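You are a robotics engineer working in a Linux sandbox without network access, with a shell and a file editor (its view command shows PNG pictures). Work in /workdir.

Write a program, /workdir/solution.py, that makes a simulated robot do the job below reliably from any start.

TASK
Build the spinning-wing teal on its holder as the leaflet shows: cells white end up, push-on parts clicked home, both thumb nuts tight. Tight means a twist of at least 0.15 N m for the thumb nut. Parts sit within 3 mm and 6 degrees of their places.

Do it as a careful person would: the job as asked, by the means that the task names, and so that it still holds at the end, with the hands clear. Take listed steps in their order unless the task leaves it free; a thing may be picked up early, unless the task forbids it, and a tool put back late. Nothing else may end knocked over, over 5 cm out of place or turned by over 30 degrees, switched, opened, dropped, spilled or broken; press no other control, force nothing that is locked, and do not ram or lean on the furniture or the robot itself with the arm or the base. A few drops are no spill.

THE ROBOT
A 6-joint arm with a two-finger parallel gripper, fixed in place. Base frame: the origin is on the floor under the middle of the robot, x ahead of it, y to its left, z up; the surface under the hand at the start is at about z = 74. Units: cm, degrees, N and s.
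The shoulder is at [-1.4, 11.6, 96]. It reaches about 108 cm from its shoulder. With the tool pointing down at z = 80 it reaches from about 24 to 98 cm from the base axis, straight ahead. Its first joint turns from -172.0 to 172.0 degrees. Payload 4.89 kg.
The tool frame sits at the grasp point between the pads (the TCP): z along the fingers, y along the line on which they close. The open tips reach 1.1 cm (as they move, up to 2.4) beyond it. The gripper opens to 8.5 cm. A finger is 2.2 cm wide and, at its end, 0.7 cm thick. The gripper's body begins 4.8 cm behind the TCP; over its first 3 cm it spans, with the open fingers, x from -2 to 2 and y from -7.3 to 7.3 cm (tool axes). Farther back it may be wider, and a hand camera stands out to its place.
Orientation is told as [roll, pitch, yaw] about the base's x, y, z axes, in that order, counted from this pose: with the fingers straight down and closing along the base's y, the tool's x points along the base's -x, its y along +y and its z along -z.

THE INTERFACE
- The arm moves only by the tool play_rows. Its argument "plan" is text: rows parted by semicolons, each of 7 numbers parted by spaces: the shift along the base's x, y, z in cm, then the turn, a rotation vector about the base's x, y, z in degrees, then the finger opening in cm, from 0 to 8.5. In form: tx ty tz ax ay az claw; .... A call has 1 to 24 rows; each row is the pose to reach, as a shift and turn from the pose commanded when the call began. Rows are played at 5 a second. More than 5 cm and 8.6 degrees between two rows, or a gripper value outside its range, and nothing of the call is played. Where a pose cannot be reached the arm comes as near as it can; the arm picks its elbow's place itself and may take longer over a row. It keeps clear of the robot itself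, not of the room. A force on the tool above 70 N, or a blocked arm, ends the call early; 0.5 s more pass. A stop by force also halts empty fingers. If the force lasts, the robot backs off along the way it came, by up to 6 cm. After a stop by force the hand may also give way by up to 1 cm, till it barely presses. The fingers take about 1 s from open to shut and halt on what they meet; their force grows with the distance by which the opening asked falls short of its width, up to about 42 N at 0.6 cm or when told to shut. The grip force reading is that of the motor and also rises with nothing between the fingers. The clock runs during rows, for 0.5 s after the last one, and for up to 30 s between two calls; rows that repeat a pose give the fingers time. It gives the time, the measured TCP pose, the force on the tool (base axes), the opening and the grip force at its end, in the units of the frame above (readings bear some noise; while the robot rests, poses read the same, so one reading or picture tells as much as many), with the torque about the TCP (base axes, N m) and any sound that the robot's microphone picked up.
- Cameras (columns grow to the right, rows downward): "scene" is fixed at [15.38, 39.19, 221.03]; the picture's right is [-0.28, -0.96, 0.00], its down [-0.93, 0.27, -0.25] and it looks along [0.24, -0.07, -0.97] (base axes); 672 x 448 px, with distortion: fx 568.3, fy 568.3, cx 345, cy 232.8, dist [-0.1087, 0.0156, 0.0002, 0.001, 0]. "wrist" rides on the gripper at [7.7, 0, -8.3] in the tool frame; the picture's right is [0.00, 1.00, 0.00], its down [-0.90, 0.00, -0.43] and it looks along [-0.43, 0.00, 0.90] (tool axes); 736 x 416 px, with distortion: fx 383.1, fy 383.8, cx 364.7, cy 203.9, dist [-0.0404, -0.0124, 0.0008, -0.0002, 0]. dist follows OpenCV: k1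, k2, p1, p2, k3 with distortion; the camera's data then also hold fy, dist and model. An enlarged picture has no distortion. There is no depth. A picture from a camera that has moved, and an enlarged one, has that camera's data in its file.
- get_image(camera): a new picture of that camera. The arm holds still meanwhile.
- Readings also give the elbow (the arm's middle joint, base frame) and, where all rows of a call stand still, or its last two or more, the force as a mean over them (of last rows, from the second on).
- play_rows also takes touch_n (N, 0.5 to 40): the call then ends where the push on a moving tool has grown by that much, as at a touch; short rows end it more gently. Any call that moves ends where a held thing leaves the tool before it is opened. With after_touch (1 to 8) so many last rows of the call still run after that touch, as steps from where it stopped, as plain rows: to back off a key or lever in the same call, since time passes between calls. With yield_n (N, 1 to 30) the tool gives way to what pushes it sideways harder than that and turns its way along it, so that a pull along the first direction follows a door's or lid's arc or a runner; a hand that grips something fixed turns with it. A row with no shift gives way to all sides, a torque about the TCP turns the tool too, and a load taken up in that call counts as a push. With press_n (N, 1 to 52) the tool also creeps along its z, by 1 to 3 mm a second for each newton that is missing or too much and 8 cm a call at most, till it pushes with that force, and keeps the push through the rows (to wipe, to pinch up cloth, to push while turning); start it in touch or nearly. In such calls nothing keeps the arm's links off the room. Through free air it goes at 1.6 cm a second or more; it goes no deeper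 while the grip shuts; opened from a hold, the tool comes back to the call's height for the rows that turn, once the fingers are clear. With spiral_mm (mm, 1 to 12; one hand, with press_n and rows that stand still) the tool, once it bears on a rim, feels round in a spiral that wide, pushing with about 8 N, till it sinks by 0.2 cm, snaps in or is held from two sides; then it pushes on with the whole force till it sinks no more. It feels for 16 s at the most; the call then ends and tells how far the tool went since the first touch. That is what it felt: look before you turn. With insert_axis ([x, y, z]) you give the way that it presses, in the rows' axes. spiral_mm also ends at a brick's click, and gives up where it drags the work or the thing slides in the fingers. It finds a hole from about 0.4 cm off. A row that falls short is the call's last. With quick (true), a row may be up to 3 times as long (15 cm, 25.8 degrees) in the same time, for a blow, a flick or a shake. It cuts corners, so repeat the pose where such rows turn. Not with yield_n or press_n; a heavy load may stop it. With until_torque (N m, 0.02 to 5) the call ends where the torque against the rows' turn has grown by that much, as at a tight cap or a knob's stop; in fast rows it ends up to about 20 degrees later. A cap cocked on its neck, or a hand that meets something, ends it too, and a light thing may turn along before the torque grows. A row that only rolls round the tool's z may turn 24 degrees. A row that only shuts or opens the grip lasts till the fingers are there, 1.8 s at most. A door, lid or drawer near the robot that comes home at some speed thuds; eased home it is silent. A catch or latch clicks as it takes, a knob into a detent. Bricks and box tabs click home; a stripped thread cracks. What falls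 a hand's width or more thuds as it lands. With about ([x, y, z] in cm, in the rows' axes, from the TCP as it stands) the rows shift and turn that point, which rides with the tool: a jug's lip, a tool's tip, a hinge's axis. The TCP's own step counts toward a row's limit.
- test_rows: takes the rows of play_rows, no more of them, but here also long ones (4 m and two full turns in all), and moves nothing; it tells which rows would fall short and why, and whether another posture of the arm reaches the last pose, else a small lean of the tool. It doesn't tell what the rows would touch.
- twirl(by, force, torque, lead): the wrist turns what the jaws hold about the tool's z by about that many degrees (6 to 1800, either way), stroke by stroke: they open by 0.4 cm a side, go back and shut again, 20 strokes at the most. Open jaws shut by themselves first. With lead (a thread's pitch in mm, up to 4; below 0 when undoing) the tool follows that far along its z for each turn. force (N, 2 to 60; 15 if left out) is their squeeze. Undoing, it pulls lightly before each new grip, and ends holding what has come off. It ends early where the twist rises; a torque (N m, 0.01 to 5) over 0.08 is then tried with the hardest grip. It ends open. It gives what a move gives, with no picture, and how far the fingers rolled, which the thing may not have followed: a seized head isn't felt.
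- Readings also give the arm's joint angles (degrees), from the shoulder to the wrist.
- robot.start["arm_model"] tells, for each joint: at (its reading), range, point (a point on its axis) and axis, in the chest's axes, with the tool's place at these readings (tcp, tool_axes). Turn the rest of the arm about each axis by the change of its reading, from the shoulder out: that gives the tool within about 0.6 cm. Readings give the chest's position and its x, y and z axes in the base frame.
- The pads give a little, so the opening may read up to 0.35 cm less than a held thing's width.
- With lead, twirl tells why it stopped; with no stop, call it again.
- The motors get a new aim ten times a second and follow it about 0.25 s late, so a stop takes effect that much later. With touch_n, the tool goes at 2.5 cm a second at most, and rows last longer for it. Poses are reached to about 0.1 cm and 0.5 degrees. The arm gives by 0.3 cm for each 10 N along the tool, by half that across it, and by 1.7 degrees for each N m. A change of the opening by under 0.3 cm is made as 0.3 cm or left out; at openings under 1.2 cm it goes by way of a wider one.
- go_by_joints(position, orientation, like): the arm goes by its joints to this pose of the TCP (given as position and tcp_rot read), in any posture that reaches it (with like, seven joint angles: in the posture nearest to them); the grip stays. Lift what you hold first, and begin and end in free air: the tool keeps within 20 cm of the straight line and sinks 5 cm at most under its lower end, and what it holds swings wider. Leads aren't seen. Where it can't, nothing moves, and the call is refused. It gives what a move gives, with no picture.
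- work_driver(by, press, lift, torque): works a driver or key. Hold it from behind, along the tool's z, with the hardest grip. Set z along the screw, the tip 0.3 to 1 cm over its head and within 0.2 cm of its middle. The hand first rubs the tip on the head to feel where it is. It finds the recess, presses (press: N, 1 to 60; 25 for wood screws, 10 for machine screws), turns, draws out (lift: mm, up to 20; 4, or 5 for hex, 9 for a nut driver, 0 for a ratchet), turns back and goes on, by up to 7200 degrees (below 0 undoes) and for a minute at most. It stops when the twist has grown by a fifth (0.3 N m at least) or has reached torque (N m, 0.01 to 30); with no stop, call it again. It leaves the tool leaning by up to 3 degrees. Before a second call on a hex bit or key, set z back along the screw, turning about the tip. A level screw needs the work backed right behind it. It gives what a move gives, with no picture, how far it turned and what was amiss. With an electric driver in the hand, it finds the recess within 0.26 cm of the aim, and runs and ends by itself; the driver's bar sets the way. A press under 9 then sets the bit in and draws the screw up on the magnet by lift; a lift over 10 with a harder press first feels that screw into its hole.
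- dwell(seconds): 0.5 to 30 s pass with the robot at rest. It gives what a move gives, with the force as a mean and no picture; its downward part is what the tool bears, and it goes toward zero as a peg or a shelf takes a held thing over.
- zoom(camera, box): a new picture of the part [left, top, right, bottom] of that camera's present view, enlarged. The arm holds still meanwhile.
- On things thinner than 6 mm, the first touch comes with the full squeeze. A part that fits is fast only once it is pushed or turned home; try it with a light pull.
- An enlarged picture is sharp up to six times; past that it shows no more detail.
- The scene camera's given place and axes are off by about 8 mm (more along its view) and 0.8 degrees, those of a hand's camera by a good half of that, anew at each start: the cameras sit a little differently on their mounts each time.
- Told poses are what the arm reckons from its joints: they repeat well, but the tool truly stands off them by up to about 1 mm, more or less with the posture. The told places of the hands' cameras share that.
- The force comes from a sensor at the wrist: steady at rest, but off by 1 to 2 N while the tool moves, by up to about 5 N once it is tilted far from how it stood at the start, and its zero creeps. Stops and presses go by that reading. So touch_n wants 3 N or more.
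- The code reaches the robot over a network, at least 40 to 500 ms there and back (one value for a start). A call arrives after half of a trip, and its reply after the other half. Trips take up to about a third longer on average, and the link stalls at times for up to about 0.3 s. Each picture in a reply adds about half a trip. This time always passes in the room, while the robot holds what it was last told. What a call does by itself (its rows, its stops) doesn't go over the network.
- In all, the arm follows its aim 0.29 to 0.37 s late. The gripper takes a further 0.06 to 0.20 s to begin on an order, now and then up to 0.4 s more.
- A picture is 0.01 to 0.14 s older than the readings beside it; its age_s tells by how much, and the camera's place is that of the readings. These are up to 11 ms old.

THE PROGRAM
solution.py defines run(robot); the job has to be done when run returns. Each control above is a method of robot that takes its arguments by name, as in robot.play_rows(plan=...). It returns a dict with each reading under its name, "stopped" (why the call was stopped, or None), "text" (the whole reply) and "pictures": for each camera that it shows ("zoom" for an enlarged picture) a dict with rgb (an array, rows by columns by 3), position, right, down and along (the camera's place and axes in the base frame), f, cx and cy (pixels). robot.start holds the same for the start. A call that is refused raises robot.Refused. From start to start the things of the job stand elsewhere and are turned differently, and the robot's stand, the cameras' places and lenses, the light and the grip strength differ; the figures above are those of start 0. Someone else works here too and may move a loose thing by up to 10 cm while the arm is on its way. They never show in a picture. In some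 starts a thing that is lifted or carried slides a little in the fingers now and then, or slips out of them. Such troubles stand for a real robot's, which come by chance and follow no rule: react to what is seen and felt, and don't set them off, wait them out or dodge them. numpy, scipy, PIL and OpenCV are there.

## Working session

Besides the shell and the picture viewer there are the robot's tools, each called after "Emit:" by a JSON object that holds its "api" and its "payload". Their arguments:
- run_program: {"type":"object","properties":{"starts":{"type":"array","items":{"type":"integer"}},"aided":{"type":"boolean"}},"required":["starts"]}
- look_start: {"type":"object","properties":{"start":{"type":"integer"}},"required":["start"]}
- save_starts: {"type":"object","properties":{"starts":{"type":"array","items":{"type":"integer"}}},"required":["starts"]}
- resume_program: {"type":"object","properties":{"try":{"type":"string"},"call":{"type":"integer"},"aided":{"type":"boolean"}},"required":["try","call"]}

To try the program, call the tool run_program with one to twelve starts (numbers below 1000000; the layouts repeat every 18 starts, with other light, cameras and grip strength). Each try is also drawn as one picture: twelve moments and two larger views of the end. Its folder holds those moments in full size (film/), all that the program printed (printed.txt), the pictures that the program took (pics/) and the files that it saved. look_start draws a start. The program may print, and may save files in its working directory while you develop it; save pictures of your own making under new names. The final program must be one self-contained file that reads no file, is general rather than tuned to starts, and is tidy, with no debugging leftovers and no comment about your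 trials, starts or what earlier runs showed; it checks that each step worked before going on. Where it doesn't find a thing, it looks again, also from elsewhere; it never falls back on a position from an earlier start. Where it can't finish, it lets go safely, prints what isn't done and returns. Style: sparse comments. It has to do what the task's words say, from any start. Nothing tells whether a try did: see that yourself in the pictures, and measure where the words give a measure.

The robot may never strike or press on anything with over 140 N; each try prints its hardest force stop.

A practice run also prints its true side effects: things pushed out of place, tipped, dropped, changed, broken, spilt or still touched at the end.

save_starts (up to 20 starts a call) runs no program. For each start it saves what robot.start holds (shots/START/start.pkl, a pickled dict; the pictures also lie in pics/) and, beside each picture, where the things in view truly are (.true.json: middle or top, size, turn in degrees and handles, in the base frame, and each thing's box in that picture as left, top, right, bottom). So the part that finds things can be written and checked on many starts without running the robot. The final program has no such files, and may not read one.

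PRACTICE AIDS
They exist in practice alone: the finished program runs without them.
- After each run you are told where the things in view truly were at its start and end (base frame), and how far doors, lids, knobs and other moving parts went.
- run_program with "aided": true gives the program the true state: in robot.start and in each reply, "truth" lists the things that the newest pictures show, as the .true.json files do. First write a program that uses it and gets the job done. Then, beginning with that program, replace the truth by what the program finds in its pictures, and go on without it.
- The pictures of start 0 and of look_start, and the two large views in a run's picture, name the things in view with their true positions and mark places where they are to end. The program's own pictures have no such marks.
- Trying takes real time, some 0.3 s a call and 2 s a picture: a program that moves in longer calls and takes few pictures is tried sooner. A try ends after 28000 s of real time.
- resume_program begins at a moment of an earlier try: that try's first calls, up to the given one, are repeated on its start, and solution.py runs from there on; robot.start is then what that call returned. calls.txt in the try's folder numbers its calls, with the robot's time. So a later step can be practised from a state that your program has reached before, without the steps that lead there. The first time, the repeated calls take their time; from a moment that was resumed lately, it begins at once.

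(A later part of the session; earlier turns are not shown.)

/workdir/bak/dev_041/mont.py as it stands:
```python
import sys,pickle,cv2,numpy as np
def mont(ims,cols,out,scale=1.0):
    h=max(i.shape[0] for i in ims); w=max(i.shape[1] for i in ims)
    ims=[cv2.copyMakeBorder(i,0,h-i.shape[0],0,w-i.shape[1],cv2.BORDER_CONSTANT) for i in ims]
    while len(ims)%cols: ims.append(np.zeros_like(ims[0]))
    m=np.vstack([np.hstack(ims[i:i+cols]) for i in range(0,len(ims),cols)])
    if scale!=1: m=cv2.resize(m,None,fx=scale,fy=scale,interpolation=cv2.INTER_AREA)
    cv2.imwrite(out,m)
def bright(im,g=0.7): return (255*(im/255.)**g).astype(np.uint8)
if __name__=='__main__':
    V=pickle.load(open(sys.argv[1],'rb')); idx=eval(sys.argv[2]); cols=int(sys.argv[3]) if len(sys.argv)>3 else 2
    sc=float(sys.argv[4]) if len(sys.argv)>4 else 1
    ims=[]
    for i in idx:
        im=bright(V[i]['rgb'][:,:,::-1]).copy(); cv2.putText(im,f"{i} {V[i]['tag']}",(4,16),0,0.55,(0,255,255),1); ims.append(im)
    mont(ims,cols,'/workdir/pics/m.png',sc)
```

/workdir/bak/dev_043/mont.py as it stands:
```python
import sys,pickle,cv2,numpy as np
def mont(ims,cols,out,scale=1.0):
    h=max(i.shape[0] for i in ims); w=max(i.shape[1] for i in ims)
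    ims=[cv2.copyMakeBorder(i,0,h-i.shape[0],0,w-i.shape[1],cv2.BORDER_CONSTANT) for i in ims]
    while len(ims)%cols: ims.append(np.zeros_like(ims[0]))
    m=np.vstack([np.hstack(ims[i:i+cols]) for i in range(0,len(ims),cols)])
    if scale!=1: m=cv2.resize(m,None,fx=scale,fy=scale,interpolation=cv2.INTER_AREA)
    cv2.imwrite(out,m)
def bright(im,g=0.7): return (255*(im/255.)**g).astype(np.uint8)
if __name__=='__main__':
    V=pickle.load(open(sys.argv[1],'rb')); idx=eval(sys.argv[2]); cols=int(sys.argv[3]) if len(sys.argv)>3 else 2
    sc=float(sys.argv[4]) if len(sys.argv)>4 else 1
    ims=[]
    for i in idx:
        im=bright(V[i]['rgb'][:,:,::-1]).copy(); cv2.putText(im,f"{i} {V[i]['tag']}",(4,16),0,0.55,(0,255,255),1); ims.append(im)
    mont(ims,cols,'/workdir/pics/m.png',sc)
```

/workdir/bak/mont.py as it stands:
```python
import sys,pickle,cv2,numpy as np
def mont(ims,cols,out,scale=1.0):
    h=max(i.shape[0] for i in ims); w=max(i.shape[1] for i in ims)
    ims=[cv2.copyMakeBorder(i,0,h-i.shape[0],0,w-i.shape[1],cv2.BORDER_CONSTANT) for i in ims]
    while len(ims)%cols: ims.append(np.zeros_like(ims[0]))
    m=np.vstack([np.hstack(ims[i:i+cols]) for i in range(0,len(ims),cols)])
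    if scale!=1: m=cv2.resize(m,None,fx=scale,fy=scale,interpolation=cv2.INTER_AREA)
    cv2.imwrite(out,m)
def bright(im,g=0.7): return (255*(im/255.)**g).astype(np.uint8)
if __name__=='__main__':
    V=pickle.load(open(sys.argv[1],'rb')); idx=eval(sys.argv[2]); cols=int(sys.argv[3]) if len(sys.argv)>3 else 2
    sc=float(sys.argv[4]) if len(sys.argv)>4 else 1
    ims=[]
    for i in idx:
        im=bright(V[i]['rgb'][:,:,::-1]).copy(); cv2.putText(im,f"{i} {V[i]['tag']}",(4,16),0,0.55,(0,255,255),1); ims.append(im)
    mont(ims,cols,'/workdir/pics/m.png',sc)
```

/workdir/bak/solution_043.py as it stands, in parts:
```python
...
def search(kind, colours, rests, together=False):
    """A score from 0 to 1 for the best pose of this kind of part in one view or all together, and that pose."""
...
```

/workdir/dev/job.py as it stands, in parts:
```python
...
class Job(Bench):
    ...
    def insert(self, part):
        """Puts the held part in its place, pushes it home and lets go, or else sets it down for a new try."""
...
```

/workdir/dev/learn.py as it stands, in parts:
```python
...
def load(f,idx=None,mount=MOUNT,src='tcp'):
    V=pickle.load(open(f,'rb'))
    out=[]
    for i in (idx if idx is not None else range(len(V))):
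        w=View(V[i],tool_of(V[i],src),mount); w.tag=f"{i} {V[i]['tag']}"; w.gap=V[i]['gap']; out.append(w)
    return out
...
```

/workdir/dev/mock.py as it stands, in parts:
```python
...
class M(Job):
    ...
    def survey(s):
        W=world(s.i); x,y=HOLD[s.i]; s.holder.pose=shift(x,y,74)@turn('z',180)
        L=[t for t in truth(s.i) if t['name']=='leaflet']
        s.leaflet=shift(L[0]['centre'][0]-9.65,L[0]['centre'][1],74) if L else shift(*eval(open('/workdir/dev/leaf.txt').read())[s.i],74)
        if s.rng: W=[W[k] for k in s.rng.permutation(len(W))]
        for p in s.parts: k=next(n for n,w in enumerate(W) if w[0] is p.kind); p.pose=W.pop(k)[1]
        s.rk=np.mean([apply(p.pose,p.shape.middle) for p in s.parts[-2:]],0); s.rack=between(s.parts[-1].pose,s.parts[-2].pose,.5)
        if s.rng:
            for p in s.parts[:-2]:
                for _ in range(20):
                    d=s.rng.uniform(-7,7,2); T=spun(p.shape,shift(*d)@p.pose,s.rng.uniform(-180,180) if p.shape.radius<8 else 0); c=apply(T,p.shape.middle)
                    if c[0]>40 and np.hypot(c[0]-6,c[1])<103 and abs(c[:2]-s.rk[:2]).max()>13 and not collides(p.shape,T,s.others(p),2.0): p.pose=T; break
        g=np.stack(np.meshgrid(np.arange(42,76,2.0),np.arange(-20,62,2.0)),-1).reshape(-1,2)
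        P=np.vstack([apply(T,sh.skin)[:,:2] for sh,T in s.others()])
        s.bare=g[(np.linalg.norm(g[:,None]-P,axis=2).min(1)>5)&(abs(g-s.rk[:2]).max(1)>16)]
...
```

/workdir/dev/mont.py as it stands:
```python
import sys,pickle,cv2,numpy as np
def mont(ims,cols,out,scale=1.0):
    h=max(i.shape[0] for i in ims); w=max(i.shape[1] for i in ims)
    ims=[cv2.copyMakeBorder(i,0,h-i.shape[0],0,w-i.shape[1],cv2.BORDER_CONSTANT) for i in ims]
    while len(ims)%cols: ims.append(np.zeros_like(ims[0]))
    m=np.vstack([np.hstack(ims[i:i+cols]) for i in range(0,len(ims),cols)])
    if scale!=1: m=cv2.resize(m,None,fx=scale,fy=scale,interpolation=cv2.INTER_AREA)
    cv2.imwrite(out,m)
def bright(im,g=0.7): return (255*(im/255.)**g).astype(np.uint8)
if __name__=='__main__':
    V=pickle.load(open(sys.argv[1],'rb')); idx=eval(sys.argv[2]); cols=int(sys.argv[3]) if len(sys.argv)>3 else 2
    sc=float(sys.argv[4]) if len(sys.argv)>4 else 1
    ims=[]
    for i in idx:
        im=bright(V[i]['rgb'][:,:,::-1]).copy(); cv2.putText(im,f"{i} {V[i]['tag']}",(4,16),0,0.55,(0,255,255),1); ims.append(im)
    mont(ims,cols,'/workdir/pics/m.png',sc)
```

Emit:
{"api": "run_program", "payload": {"starts": [158,159,160,161,162,163,164,165,166,167,168,169]}}

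```text
start 158: the program ran to its end; ended at 1173 s after 487 calls; force stops 0; side effects: none; picture: runs/043_start158/film.png
truly, at the start (base frame, cm): battery cell middle [47.3, 49.9, 75.6], turned 158.0 degrees; battery cell middle [41.8, 58.5, 75.6], turned -106.0 degrees; teal tail middle [74.1, 14.7, 74.4], turned 81.0 degrees; back shell middle [65.0, 59.8, 77.2], turned -171.0 degrees; belly shell middle [49.7, 30.7, 78.5], turned 49.0 degrees; wing motor middle [40.2, -0.1, 76.2], turned -8.0 degrees; battery bridge middle [43.8, 65.0, 74.5], turned -76.0 degrees; remote receiver middle [59.3, 10.5, 74.6], turned 54.0 degrees; thumb nut middle [64.6, 73.0, 74.7], turned -49.0 degrees; thumb nut middle [36.0, 59.2, 74.7], turned -20.0 degrees; teal head middle [72.9, 2.3, 75.7], turned -170.0 degrees; decoy wing middle [50.5, -7.3, 76.0], turned 2.0 degrees; decoy wing middle [60.3, -9.0, 76.0], turned 0.0 degrees
truly, at the end (base frame, cm): teal tail middle [72.0, 24.0, 81.5], turned -180.0 degrees; back shell middle [59.8, 24.0, 85.2], turned -179.0 degrees; belly shell middle [59.6, 24.0, 82.5], turned -180.0 degrees; thumb nut middle [69.6, 24.0, 85.2], turned -119.0 degrees; thumb nut middle [53.0, 24.0, 86.4], turned -92.0 degrees; teal head middle [47.0, 23.8, 86.4], turned -180.0 degrees; decoy wing middle [58.2, 10.0, 82.0], turned 0.0 degrees; decoy wing middle [58.2, 38.1, 82.0], turned -180.0 degrees; leaflet middle [92.3, 18.9, 87.3], turned -92.0 degrees
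The teal is built.

start 159: the program ran to its end; ended at 1875 s after 773 calls; force stops 0; side effects: none; picture: runs/043_start159/film.png
truly, at the start (base frame, cm): battery cell middle [33.2, 39.6, 75.6], turned -34.0 degrees; battery cell middle [46.7, 55.7, 75.6], turned -124.0 degrees; teal tail middle [65.6, 1.7, 74.4], turned 122.0 degrees; back shell middle [52.2, 43.4, 77.2], turned -178.0 degrees; belly shell middle [39.3, 21.5, 78.5], turned 61.0 degrees; wing motor middle [55.8, 0.1, 76.2], turned -167.0 degrees; battery bridge middle [63.9, 56.3, 74.5], turned -21.0 degrees; remote receiver middle [66.0, 20.1, 74.6], turned 145.0 degrees; thumb nut middle [40.7, 54.7, 74.7], turned 37.0 degrees; thumb nut middle [41.1, 60.8, 74.7], turned 34.0 degrees; teal head middle [63.8, 28.5, 75.7], turned 28.0 degrees; decoy wing middle [39.6, -17.8, 76.0], turned 0.0 degrees; decoy wing middle [50.4, -17.9, 76.0], turned -2.0 degrees
truly, at the end (base frame, cm): teal tail middle [62.0, 14.0, 81.5], turned 180.0 degrees; back shell middle [49.7, 14.0, 85.2], turned -180.0 degrees; belly shell middle [49.6, 14.0, 82.5], turned -180.0 degrees; thumb nut middle [43.0, 14.0, 86.4], turned -31.0 degrees; thumb nut middle [59.6, 14.0, 85.2], turned -39.0 degrees; teal head middle [36.9, 13.9, 86.4], turned 180.0 degrees; decoy wing middle [39.6, -17.8, 76.0], turned 0.0 degrees; decoy wing middle [47.9, 28.1, 82.0], turned -179.0 degrees; leaflet middle [81.7, 14.0, 87.3], turned -90.0 degrees
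Not done: the right wing could not be put in its place; not in place: right wing, left wing

start 160: the program ran to its end; ended at 952 s after 472 calls; force stops 0; side effects: none; picture: runs/043_start160/film.png
truly, at the start (base frame, cm): battery cell middle [32.5, 46.6, 75.6], turned 71.0 degrees; battery cell middle [33.3, 53.6, 75.6], turned -173.0 degrees; teal tail middle [60.7, 10.0, 74.4], turned 83.0 degrees; back shell middle [52.7, 53.6, 77.2], turned -180.0 degrees; belly shell middle [57.4, 39.7, 78.5], turned 180.0 degrees; wing motor middle [35.3, 37.1, 76.2], turned 97.0 degrees; battery bridge middle [29.7, 67.8, 74.5], turned 157.0 degrees; remote receiver middle [66.2, -0.4, 74.6], turned -178.0 degrees; thumb nut middle [30.2, 60.3, 74.7], turned -158.0 degrees; thumb nut middle [60.7, 68.8, 74.7], turned 147.0 degrees; teal head middle [67.6, 27.6, 75.7], turned -178.0 degrees; decoy wing middle [39.3, -9.0, 76.0], turned 0.0 degrees; decoy wing middle [49.8, -9.4, 76.0], turned 0.0 degrees
truly, at the end (base frame, cm): teal tail middle [62.0, 23.9, 81.5], turned 180.0 degrees; back shell middle [49.9, 24.1, 85.2], turned -180.0 degrees; belly shell middle [49.6, 24.0, 82.5], turned 180.0 degrees; thumb nut middle [43.0, 24.0, 86.4], turned 116.0 degrees; thumb nut middle [59.6, 24.0, 85.2], turned 70.0 degrees; teal head middle [37.1, 24.0, 86.4], turned -179.0 degrees; decoy wing middle [48.2, 9.9, 82.0], turned 0.0 degrees; decoy wing middle [48.2, 38.1, 82.0], turned -180.0 degrees; leaflet middle [83.0, 29.1, 87.3], turned -89.0 degrees
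The teal is built.

start 161: the program ran to its end; ended at 991 s after 485 calls; force stops 0; side effects: none; picture: runs/043_start161/film.png
truly, at the start (base frame, cm): battery cell middle [38.3, 38.3, 75.6], turned -21.0 degrees; battery cell middle [42.3, 55.2, 75.6], turned -100.0 degrees; teal tail middle [49.8, 8.4, 74.4], turned 34.0 degrees; back shell middle [54.8, 60.7, 77.2], turned 81.0 degrees; belly shell middle [62.8, 34.9, 78.5], turned -12.0 degrees; wing motor middle [44.0, 0.5, 76.2], turned -92.0 degrees; battery bridge middle [41.1, 64.7, 74.5], turned 112.0 degrees; remote receiver middle [60.7, 10.4, 74.6], turned 36.0 degrees; thumb nut middle [41.9, 46.7, 74.7], turned -40.0 degrees; thumb nut middle [82.0, 57.5, 74.7], turned -130.0 degrees; teal head middle [68.9, 9.5, 75.7], turned -82.0 degrees; decoy wing middle [49.3, -14.0, 76.0], turned 0.0 degrees; decoy wing middle [60.5, -13.1, 76.0], turned -6.0 degrees
truly, at the end (base frame, cm): teal tail middle [72.0, 19.0, 81.5], turned 179.0 degrees; back shell middle [59.9, 19.0, 85.2], turned 180.0 degrees; belly shell middle [59.6, 19.0, 82.5], turned 180.0 degrees; thumb nut middle [53.0, 19.0, 86.4], turned -110.0 degrees; thumb nut middle [69.6, 19.0, 85.2], turned 173.0 degrees; teal head middle [47.1, 19.0, 86.4], turned 179.0 degrees; decoy wing middle [58.1, 4.9, 82.0], turned 0.0 degrees; decoy wing middle [58.3, 33.1, 82.0], turned 180.0 degrees; leaflet middle [90.7, 11.7, 87.3], turned -93.0 degrees
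The teal is built.

start 162: the program ran to its end; ended at 1094 s after 504 calls; force stops 0; side effects: none; picture: runs/043_start162/film.png
truly, at the start (base frame, cm): battery cell middle [47.8, 23.0, 75.6], turned -154.0 degrees; battery cell middle [43.1, 47.4, 75.6], turned -53.0 degrees; teal tail middle [74.8, 35.1, 74.4], turned -8.0 degrees; back shell middle [73.6, 50.7, 77.2], turned 172.0 degrees; belly shell middle [55.8, 34.7, 78.5], turned -178.0 degrees; wing motor middle [74.5, 23.7, 76.2], turned -14.0 degrees; battery bridge middle [71.2, 62.7, 74.5], turned -67.0 degrees; remote receiver middle [69.7, 2.3, 74.6], turned -139.0 degrees; thumb nut middle [47.7, 58.5, 74.7], turned 144.0 degrees; thumb nut middle [44.7, 64.1, 74.7], turned -7.0 degrees; teal head middle [56.7, 4.8, 75.7], turned 74.0 degrees; decoy wing middle [49.3, -14.0, 76.0], turned 0.0 degrees; decoy wing middle [60.3, -14.0, 76.0], turned 0.0 degrees
truly, at the end (base frame, cm): teal tail middle [72.1, 19.0, 81.5], turned -180.0 degrees; back shell middle [59.9, 19.0, 85.2], turned 180.0 degrees; belly shell middle [59.6, 19.0, 82.5], turned -180.0 degrees; thumb nut middle [53.0, 19.0, 86.4], turned 72.0 degrees; thumb nut middle [69.6, 19.0, 85.2], turned -76.0 degrees; teal head middle [47.1, 19.0, 86.4], turned 180.0 degrees; decoy wing middle [58.2, 4.9, 82.0], turned 0.0 degrees; decoy wing middle [58.2, 33.1, 82.0], turned -180.0 degrees; leaflet middle [92.7, 18.1, 87.3], turned -92.0 degrees
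The teal is built.

start 163: the program ran to its end; ended at 1150 s after 507 calls; force stops 0; side effects: none; picture: runs/043_start163/film.png
truly, at the start (base frame, cm): battery cell middle [61.2, 41.7, 75.6], turned -128.0 degrees; battery cell middle [73.1, 76.7, 75.6], turned -125.0 degrees; teal tail middle [77.9, 29.8, 74.4], turned -86.0 degrees; back shell middle [77.5, 55.0, 77.2], turned -179.0 degrees; belly shell middle [47.3, 30.1, 78.5], turned -76.0 degrees; wing motor middle [47.4, 7.3, 76.2], turned -129.0 degrees; battery bridge middle [72.9, 40.0, 74.5], turned -11.0 degrees; remote receiver middle [79.3, 18.9, 74.6], turned 171.0 degrees; thumb nut middle [58.0, 60.5, 74.7], turned -54.0 degrees; thumb nut middle [48.6, 57.6, 74.7], turned 16.0 degrees; teal head middle [62.1, 10.9, 75.7], turned 97.0 degrees; decoy wing middle [54.2, -9.2, 76.0], turned 1.0 degrees; decoy wing middle [65.3, -9.0, 76.0], turned 0.0 degrees
truly, at the end (base frame, cm): teal tail middle [77.1, 23.9, 81.5], turned 180.0 degrees; back shell middle [64.8, 24.1, 85.2], turned 180.0 degrees; belly shell middle [64.6, 24.0, 82.5], turned -180.0 degrees; thumb nut middle [74.6, 24.0, 85.2], turned -66.0 degrees; thumb nut middle [58.0, 24.0, 86.4], turned 13.0 degrees; teal head middle [51.9, 24.0, 86.4], turned -180.0 degrees; decoy wing middle [63.3, 9.9, 82.0], turned 0.0 degrees; decoy wing middle [63.1, 38.1, 82.0], turned -180.0 degrees; leaflet middle [97.1, 22.7, 87.3], turned -89.0 degrees
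The teal is built.

start 164: the program ran to its end; ended at 1578 s after 671 calls; force stops 0; side effects: none; picture: runs/043_start164/film.png
truly, at the start (base frame, cm): battery cell middle [41.1, 25.7, 75.6], turned 40.0 degrees; battery cell middle [52.9, 81.3, 75.6], turned -151.0 degrees; teal tail middle [71.2, -0.3, 74.4], turned 175.0 degrees; back shell middle [62.7, 60.0, 77.2], turned 169.0 degrees; belly shell middle [59.3, 41.4, 78.5], turned -14.0 degrees; wing motor middle [66.2, 20.7, 76.2], turned -75.0 degrees; battery bridge middle [42.4, 62.4, 74.5], turned -55.0 degrees; remote receiver middle [66.3, 12.2, 74.6], turned -45.0 degrees; thumb nut middle [63.4, 71.8, 74.7], turned 171.0 degrees; thumb nut middle [66.7, 76.7, 74.7], turned 2.0 degrees; teal head middle [79.5, 21.4, 75.7], turned 91.0 degrees; decoy wing middle [49.1, -2.8, 76.0], turned 1.0 degrees; decoy wing middle [59.2, -2.4, 76.0], turned -3.0 degrees
truly, at the end (base frame, cm): back shell middle [59.9, 28.9, 85.2], turned 180.0 degrees; belly shell middle [59.6, 29.0, 82.5], turned 180.0 degrees; thumb nut middle [53.0, 29.0, 86.4], turned 97.0 degrees; thumb nut middle [69.6, 28.9, 85.2], turned -67.0 degrees; teal head middle [72.0, 13.9, 75.7], turned 135.0 degrees; decoy wing middle [49.1, -2.8, 76.0], turned 1.0 degrees; decoy wing middle [59.2, -2.4, 76.0], turned -3.0 degrees; leaflet middle [93.6, 29.6, 87.3], turned -90.0 degrees
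Not done: the head could not be taken; not in place: head, right wing, left wing

start 165: the program ran to its end; ended at 1083 s after 517 calls; force stops 0; side effects: none; picture: runs/043_start165/film.png
truly, at the start (base frame, cm): battery cell middle [52.7, 29.9, 75.6], turned 163.0 degrees; battery cell middle [54.4, 64.9, 75.6], turned 49.0 degrees; teal tail middle [77.9, 24.7, 74.4], turned -95.0 degrees; back shell middle [73.3, 73.9, 77.2], turned -175.0 degrees; belly shell middle [61.6, 50.3, 78.5], turned -164.0 degrees; wing motor middle [80.0, 1.9, 76.2], turned -68.0 degrees; battery bridge middle [49.5, 72.9, 74.5], turned -100.0 degrees; remote receiver middle [56.1, 18.7, 74.6], turned -120.0 degrees; thumb nut middle [82.4, 55.2, 74.7], turned 94.0 degrees; thumb nut middle [49.4, 66.1, 74.7], turned -6.0 degrees; teal head middle [80.5, 34.6, 75.7], turned 6.0 degrees; decoy wing middle [54.3, -4.0, 76.0], turned 0.0 degrees; decoy wing middle [63.7, -1.9, 76.0], turned -2.0 degrees
truly, at the end (base frame, cm): teal tail middle [77.0, 28.9, 81.5], turned 179.0 degrees; back shell middle [64.9, 29.0, 85.2], turned -180.0 degrees; belly shell middle [64.6, 29.0, 82.5], turned 180.0 degrees; thumb nut middle [74.6, 29.0, 85.2], turned -158.0 degrees; thumb nut middle [58.0, 29.0, 86.4], turned -78.0 degrees; teal head middle [52.1, 28.9, 86.4], turned 179.0 degrees; decoy wing middle [63.2, 43.1, 82.0], turned 180.0 degrees; decoy wing middle [63.2, 14.9, 82.0], turned 0.0 degrees; leaflet middle [98.1, 31.3, 87.3], turned -90.0 degrees
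The teal is built.

start 166: the program ran to its end; ended at 1083 s after 508 calls; force stops 0; side effects: none; picture: runs/043_start166/film.png
truly, at the start (base frame, cm): battery cell middle [46.1, 18.6, 75.6], turned -173.0 degrees; battery cell middle [41.9, 59.4, 75.6], turned -57.0 degrees; teal tail middle [41.1, -17.1, 74.4], turned -58.0 degrees; back shell middle [60.9, 49.5, 77.2], turned -179.0 degrees; belly shell middle [55.1, 33.1, 78.5], turned -10.0 degrees; wing motor middle [52.8, 10.9, 76.2], turned -87.0 degrees; battery bridge middle [55.8, 65.4, 74.5], turned -126.0 degrees; remote receiver middle [76.1, 15.8, 74.6], turned -145.0 degrees; thumb nut middle [66.6, 60.9, 74.7], turned 123.0 degrees; thumb nut middle [73.2, 60.1, 74.7], turned 138.0 degrees; teal head middle [75.1, -9.1, 75.7], turned 172.0 degrees; decoy wing middle [49.8, -12.6, 76.0], turned -2.0 degrees; decoy wing middle [60.3, -14.0, 76.0], turned 0.0 degrees
truly, at the end (base frame, cm): teal tail middle [72.0, 19.0, 81.5], turned -180.0 degrees; back shell middle [59.9, 19.0, 85.2], turned -180.0 degrees; belly shell middle [59.6, 19.0, 82.5], turned -180.0 degrees; thumb nut middle [53.0, 19.0, 86.4], turned 69.0 degrees; thumb nut middle [69.6, 19.0, 85.2], turned -148.0 degrees; teal head middle [47.1, 18.9, 86.4], turned -180.0 degrees; decoy wing middle [58.2, 4.9, 82.0], turned 0.0 degrees; decoy wing middle [58.2, 33.1, 82.0], turned -180.0 degrees; leaflet middle [92.5, 10.7, 87.3], turned -91.0 degrees
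The teal is built.

start 167: the program ran to its end; ended at 1155 s after 511 calls; force stops 0; side effects: none; picture: runs/043_start167/film.png
truly, at the start (base frame, cm): battery cell middle [34.8, 35.2, 75.6], turned -59.0 degrees; battery cell middle [38.3, 69.4, 75.6], turned -41.0 degrees; teal tail middle [37.1, 4.5, 74.4], turned -15.0 degrees; back shell middle [62.6, 52.0, 77.2], turned -168.0 degrees; belly shell middle [54.5, 27.9, 78.5], turned -175.0 degrees; wing motor middle [47.9, 2.9, 76.2], turned -64.0 degrees; battery bridge middle [39.3, 62.4, 74.5], turned -178.0 degrees; remote receiver middle [34.8, -11.6, 74.6], turned -143.0 degrees; thumb nut middle [48.3, 67.6, 74.7], turned -62.0 degrees; thumb nut middle [70.5, 67.3, 74.7], turned 75.0 degrees; teal head middle [69.1, 8.2, 75.7], turned 124.0 degrees; decoy wing middle [44.3, -14.0, 76.0], turned 0.0 degrees; decoy wing middle [53.8, -14.4, 76.0], turned -1.0 degrees; leaflet middle [87.5, 16.7, 87.3], turned -92.0 degrees
truly, at the end (base frame, cm): teal tail middle [67.1, 19.0, 81.5], turned 180.0 degrees; back shell middle [54.9, 19.0, 85.2], turned -180.0 degrees; belly shell middle [54.6, 19.0, 82.5], turned -180.0 degrees; thumb nut middle [64.6, 19.0, 85.2], turned -129.0 degrees; thumb nut middle [48.0, 19.0, 86.4], turned -49.0 degrees; teal head middle [42.0, 18.9, 86.4], turned 180.0 degrees; decoy wing middle [53.2, 5.0, 82.0], turned 0.0 degrees; decoy wing middle [53.2, 33.1, 82.0], turned 180.0 degrees; leaflet middle [87.5, 16.7, 87.3], turned -92.0 degrees
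The teal is built.

start 168: the program ran to its end; ended at 1041 s after 522 calls; force stops 0; side effects: none; picture: runs/043_start168/film.png
truly, at the start (base frame, cm): battery cell middle [57.6, 14.0, 75.6], turned 23.0 degrees; battery cell middle [60.1, 56.3, 75.6], turned -78.0 degrees; teal tail middle [50.8, 13.2, 74.4], turned 113.0 degrees; back shell middle [68.6, 42.1, 77.2], turned -180.0 degrees; belly shell middle [56.1, 25.5, 78.5], turned 179.0 degrees; wing motor middle [60.3, 0.2, 76.2], turned -117.0 degrees; battery bridge middle [52.0, 53.4, 74.5], turned 17.0 degrees; remote receiver middle [45.8, -8.5, 74.6], turned 125.0 degrees; thumb nut middle [76.3, 51.5, 74.7], turned 112.0 degrees; thumb nut middle [45.3, 42.6, 74.7], turned 28.0 degrees; teal head middle [75.5, 7.7, 75.7], turned -142.0 degrees; decoy wing middle [54.3, -24.0, 76.0], turned 0.0 degrees; decoy wing middle [65.3, -24.0, 76.0], turned 0.0 degrees; leaflet middle [92.3, 12.5, 87.3], turned -89.0 degrees
truly, at the end (base frame, cm): teal tail middle [77.0, 9.1, 81.5], turned -180.0 degrees; back shell middle [64.9, 9.1, 85.2], turned 180.0 degrees; belly shell middle [64.6, 9.0, 82.5], turned 180.0 degrees; thumb nut middle [74.6, 9.0, 85.2], turned 53.0 degrees; thumb nut middle [58.0, 9.0, 86.4], turned -155.0 degrees; teal head middle [52.1, 9.0, 86.4], turned 180.0 degrees; decoy wing middle [63.2, 23.1, 82.0], turned 180.0 degrees; decoy wing middle [63.2, -5.0, 82.0], turned 0.0 degrees; leaflet middle [92.3, 12.5, 87.3], turned -89.0 degrees
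The teal is built.

start 169: the program ran to its end; ended at 1131 s after 534 calls; force stops 0; side effects: none; picture: runs/043_start169/film.png
truly, at the start (base frame, cm): battery cell middle [50.7, 31.6, 75.6], turned -60.0 degrees; battery cell middle [67.2, 54.5, 75.6], turned -168.0 degrees; teal tail middle [53.7, 6.0, 74.4], turned -29.0 degrees; back shell middle [61.0, 42.5, 77.2], turned 176.0 degrees; belly shell middle [69.0, 23.8, 78.5], turned -173.0 degrees; wing motor middle [65.9, 0.1, 76.2], turned 101.0 degrees; battery bridge middle [47.3, 67.8, 74.5], turned -106.0 degrees; remote receiver middle [44.6, 2.9, 74.6], turned -11.0 degrees; thumb nut middle [67.9, 60.9, 74.7], turned 69.0 degrees; thumb nut middle [53.9, 52.1, 74.7], turned -32.0 degrees; teal head middle [78.2, -7.2, 75.7], turned -51.0 degrees; decoy wing middle [54.3, -19.0, 76.0], turned 0.0 degrees; decoy wing middle [65.1, -17.7, 76.0], turned -4.0 degrees
truly, at the end (base frame, cm): teal tail middle [77.0, 14.0, 81.5], turned 179.0 degrees; back shell middle [64.8, 14.0, 85.2], turned 180.0 degrees; belly shell middle [64.6, 14.0, 82.5], turned 180.0 degrees; thumb nut middle [74.6, 14.0, 85.2], turned 13.0 degrees; thumb nut middle [58.0, 14.0, 86.4], turned -90.0 degrees; teal head middle [52.0, 14.1, 86.4], turned 180.0 degrees; decoy wing middle [63.1, 28.1, 82.0], turned -180.0 degrees; decoy wing middle [63.2, 0.0, 82.0], turned 0.0 degrees; leaflet middle [96.1, 21.6, 87.3], turned -91.0 degrees
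The teal is built.
```

```bash
cd /workdir; ls runs/043_start159 runs/043_start159/pics | head -12; tail -5 runs/043_start159/calls.txt; python3 - <<'E'
import glob,json,re,numpy as np
for s,n in ((159,46),(164,44)):
    P=sorted(glob.glob(f'/workdir/runs/043_start{s}/pics/*zoom*.json'),key=lambda p:int(re.search(r'pics/(\d+)',p).group(1)))
    print(s,len(P))
    print(' | '.join('%d:%s'%(k,','.join('%.0f'%x for x in json.load(open(p))['position'])) for k,p in list(enumerate(P))[-n-30:]))
E
```

```text
runs/043_start159:
calls.txt
film
film.png
pics
printed.txt
solution.py

runs/043_start159/pics:
000_scene.json
000_scene.png
000_wrist.json
769 1856.7 s zoom
770 1866.0 s play_rows
771 1866.3 s zoom
772 1873.0 s zoom
773 1874.6 s play_rows
159 179
103:45,28,97 | 104:54,17,97 | 105:56,28,100 | 106:53,33,92 | 107:49,36,79 | 108:45,28,98 | 109:54,17,98 | 110:61,33,94 | 111:31,14,99 | 112:31,14,101 | 113:50,-18,93 | 114:48,32,91 | 115:48,29,96 | 116:43,20,107 | 117:42,20,119 | 118:40,20,117 | 119:46,7,116 | 120:46,33,116 | 121:33,28,109 | 122:45,14,109 | 123:48,28,112 | 124:48,28,112 | 125:43,20,107 | 126:42,20,119 | 127:40,20,117 | 128:46,7,116 | 129:46,33,116 | 130:33,28,109 | 131:45,14,109 | 132:48,28,112 | 133:48,28,112 | 134:43,20,107 | 135:42,20,119 | 136:40,20,117 | 137:46,7,116 | 138:46,33,116 | 139:33,28,108 | 140:45,14,108 | 141:48,28,112 | 142:48,28,112 | 143:43,20,107 | 144:42,20,119 | 145:40,20,117 | 146:46,7,116 | 147:46,33,116 | 148:33,28,109 | 149:45,14,109 | 150:48,28,112 | 151:48,28,112 | 152:43,20,107 | 153:42,20,119 | 154:40,20,117 | 155:46,7,116 | 156:46,33,116 | 157:33,28,109 | 158:45,14,109 | 159:48,28,112 | 160:48,28,112 | 161:43,20,107 | 162:42,20,119 | 163:40,20,117 | 164:46,7,116 | 165:46,33,116 | 166:33,28,109 | 167:45,14,109 | 168:48,28,112 | 169:48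,28,112 | 170:43,20,107 | 171:42,20,119 | 172:40,20,117 | 173:46,7,116 | 174:46,33,116 | 175:33,28,109 | 176:45,14,109 | 177:48,28,112 | 178:48,28,112
164 126
52:48,29,109 | 53:55,61,98 | 54:52,29,104 | 55:52,29,103 | 56:56,65,92 | 57:35,43,86 | 58:32,50,93 | 59:40,41,93 | 60:37,44,93 | 61:45,29,100 | 62:45,29,103 | 63:58,68,90 | 64:35,43,84 | 65:32,50,93 | 66:40,41,93 | 67:36,45,93 | 68:62,29,98 | 69:62,29,101 | 70:72,21,92 | 71:67,9,87 | 72:60,14,98 | 73:70,25,98 | 74:68,8,92 | 75:67,9,87 | 76:60,14,98 | 77:70,26,98 | 78:68,8,92 | 79:67,9,87 | 80:60,14,98 | 81:70,26,98 | 82:68,8,92 | 83:67,9,86 | 84:60,14,98 | 85:70,26,98 | 86:68,8,93 | 87:67,9,87 | 88:60,14,98 | 89:70,26,98 | 90:68,8,92 | 91:67,9,86 | 92:60,14,98 | 93:70,26,98 | 94:68,8,92 | 95:67,9,86 | 96:60,14,98 | 97:70,26,98 | 98:68,8,92 | 99:67,9,86 | 100:60,14,98 | 101:70,25,98 | 102:68,8,92 | 103:67,9,86 | 104:60,14,97 | 105:70,26,98 | 106:67,8,92 | 107:67,9,86 | 108:60,14,98 | 109:70,25,98 | 110:68,8,92 | 111:67,9,87 | 112:60,14,98 | 113:70,26,98 | 114:68,8,92 | 115:67,9,86 | 116:60,14,98 | 117:70,26,98 | 118:68,8,92 | 119:67,9,86 | 120:60,14,98 | 121:70,26,98 | 122:67,8,92 | 123:67,9,86 | 124:60,14,98 | 125:70,25,98
```

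View /workdir/runs/043_start159/film.png

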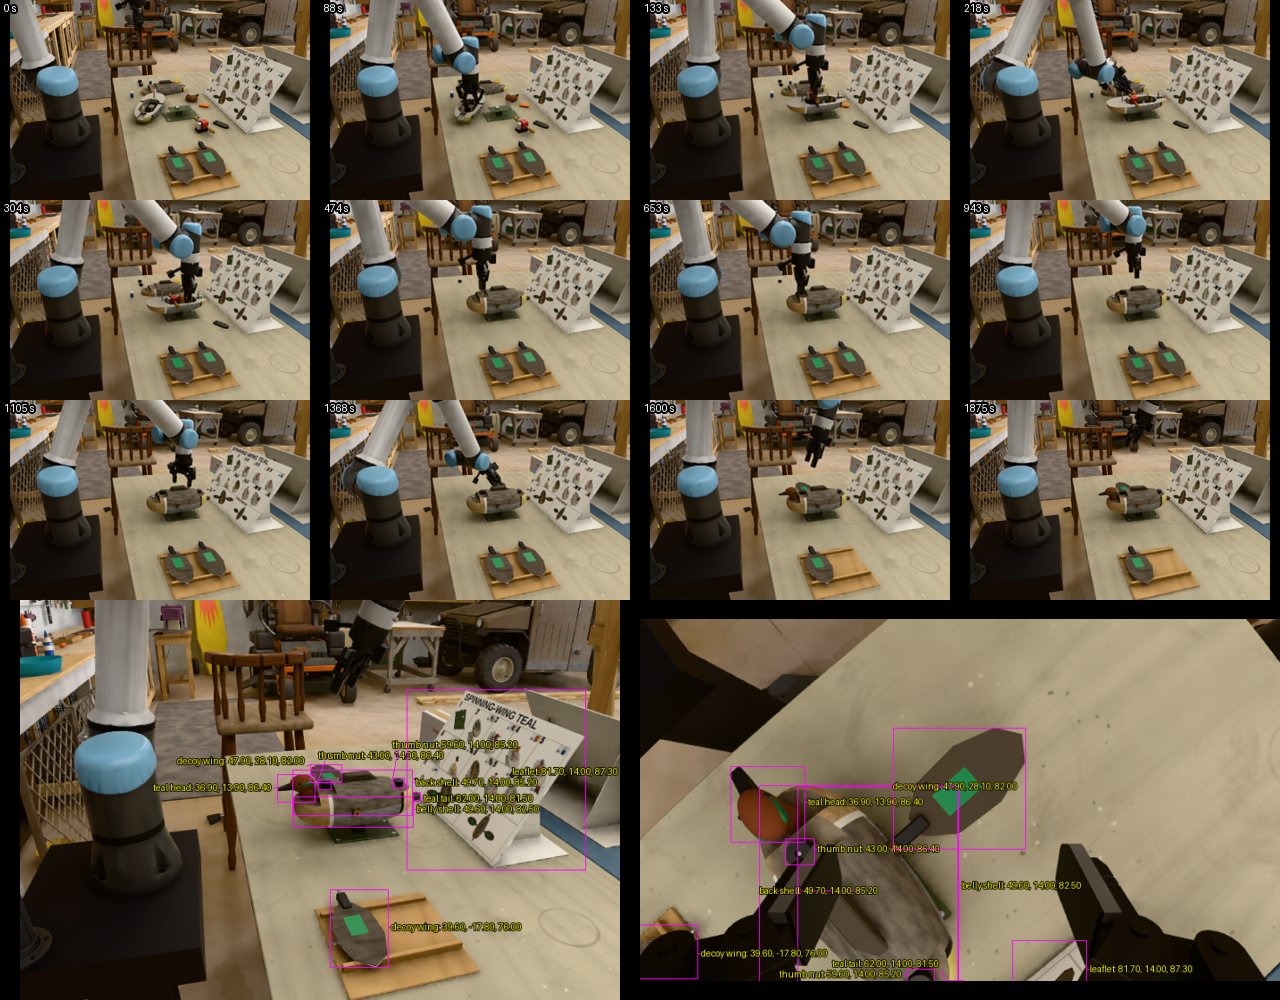

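```bash
cd /workdir && cat > dev/zm.py <<'E'
"""pictures of a built run: python3 dev/zm.py RUN_start k k ..."""
import sys,cv2,glob,re,numpy as np
sys.path.insert(0,'/workdir/dev')
from mont import mont
ims=[]
for a in sys.argv[2:]:
    s,ks=a.split(':'); P=sorted(glob.glob(f'/workdir/runs/{sys.argv[1]}_start{s}/pics/*zoom*.png'),key=lambda p:int(re.search(r'pics/(\d+)',p).group(1)))
    for k in ks.split(','):
        im=(255*(cv2.imread(P[int(k)])/255.)**0.75).astype(np.uint8); cv2.putText(im,f'{s}:{k}',(4,22),0,0.8,(0,255,255),2); ims.append(im)
mont(ims,3,'/workdir/pics/m.png',0.66)
E
python3 dev/zm.py 043 159:114,115,124 164:70,71,74,75,76,78; python3 - <<'E'
import glob,json,re,numpy as np
P=sorted(glob.glob(f'/workdir/runs/043_start159/pics/*zoom*.json'),key=lambda p:int(re.search(r'pics/(\d+)',p).group(1)))
print(' | '.join('%d:%s'%(k,','.join('%.0f'%x for x in json.load(open(p))['position'])) for k,p in list(enumerate(P))[50:104]))
E
```

```text
50:36,50,92 | 51:36,14,99 | 52:36,14,101 | 53:35,56,92 | 54:36,56,92 | 55:52,14,97 | 56:52,14,100 | 57:60,34,92 | 58:50,24,86 | 59:45,28,97 | 60:54,17,97 | 61:50,24,92 | 62:50,24,85 | 63:45,28,97 | 64:54,17,97 | 65:50,24,92 | 66:50,24,86 | 67:45,28,97 | 68:54,17,97 | 69:50,25,92 | 70:50,24,86 | 71:45,28,97 | 72:54,17,97 | 73:50,25,92 | 74:50,24,85 | 75:45,28,97 | 76:54,17,97 | 77:50,24,92 | 78:50,24,86 | 79:45,28,97 | 80:54,17,97 | 81:50,25,92 | 82:50,25,86 | 83:45,28,97 | 84:54,17,97 | 85:50,25,92 | 86:50,25,86 | 87:45,28,97 | 88:54,17,97 | 89:50,24,92 | 90:50,25,86 | 91:45,28,97 | 92:54,17,97 | 93:51,25,92 | 94:50,25,86 | 95:45,28,97 | 96:54,17,97 | 97:51,25,92 | 98:50,25,85 | 99:45,28,97 | 100:54,17,97 | 101:51,25,92 | 102:61,23,86 | 103:45,28,97
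```

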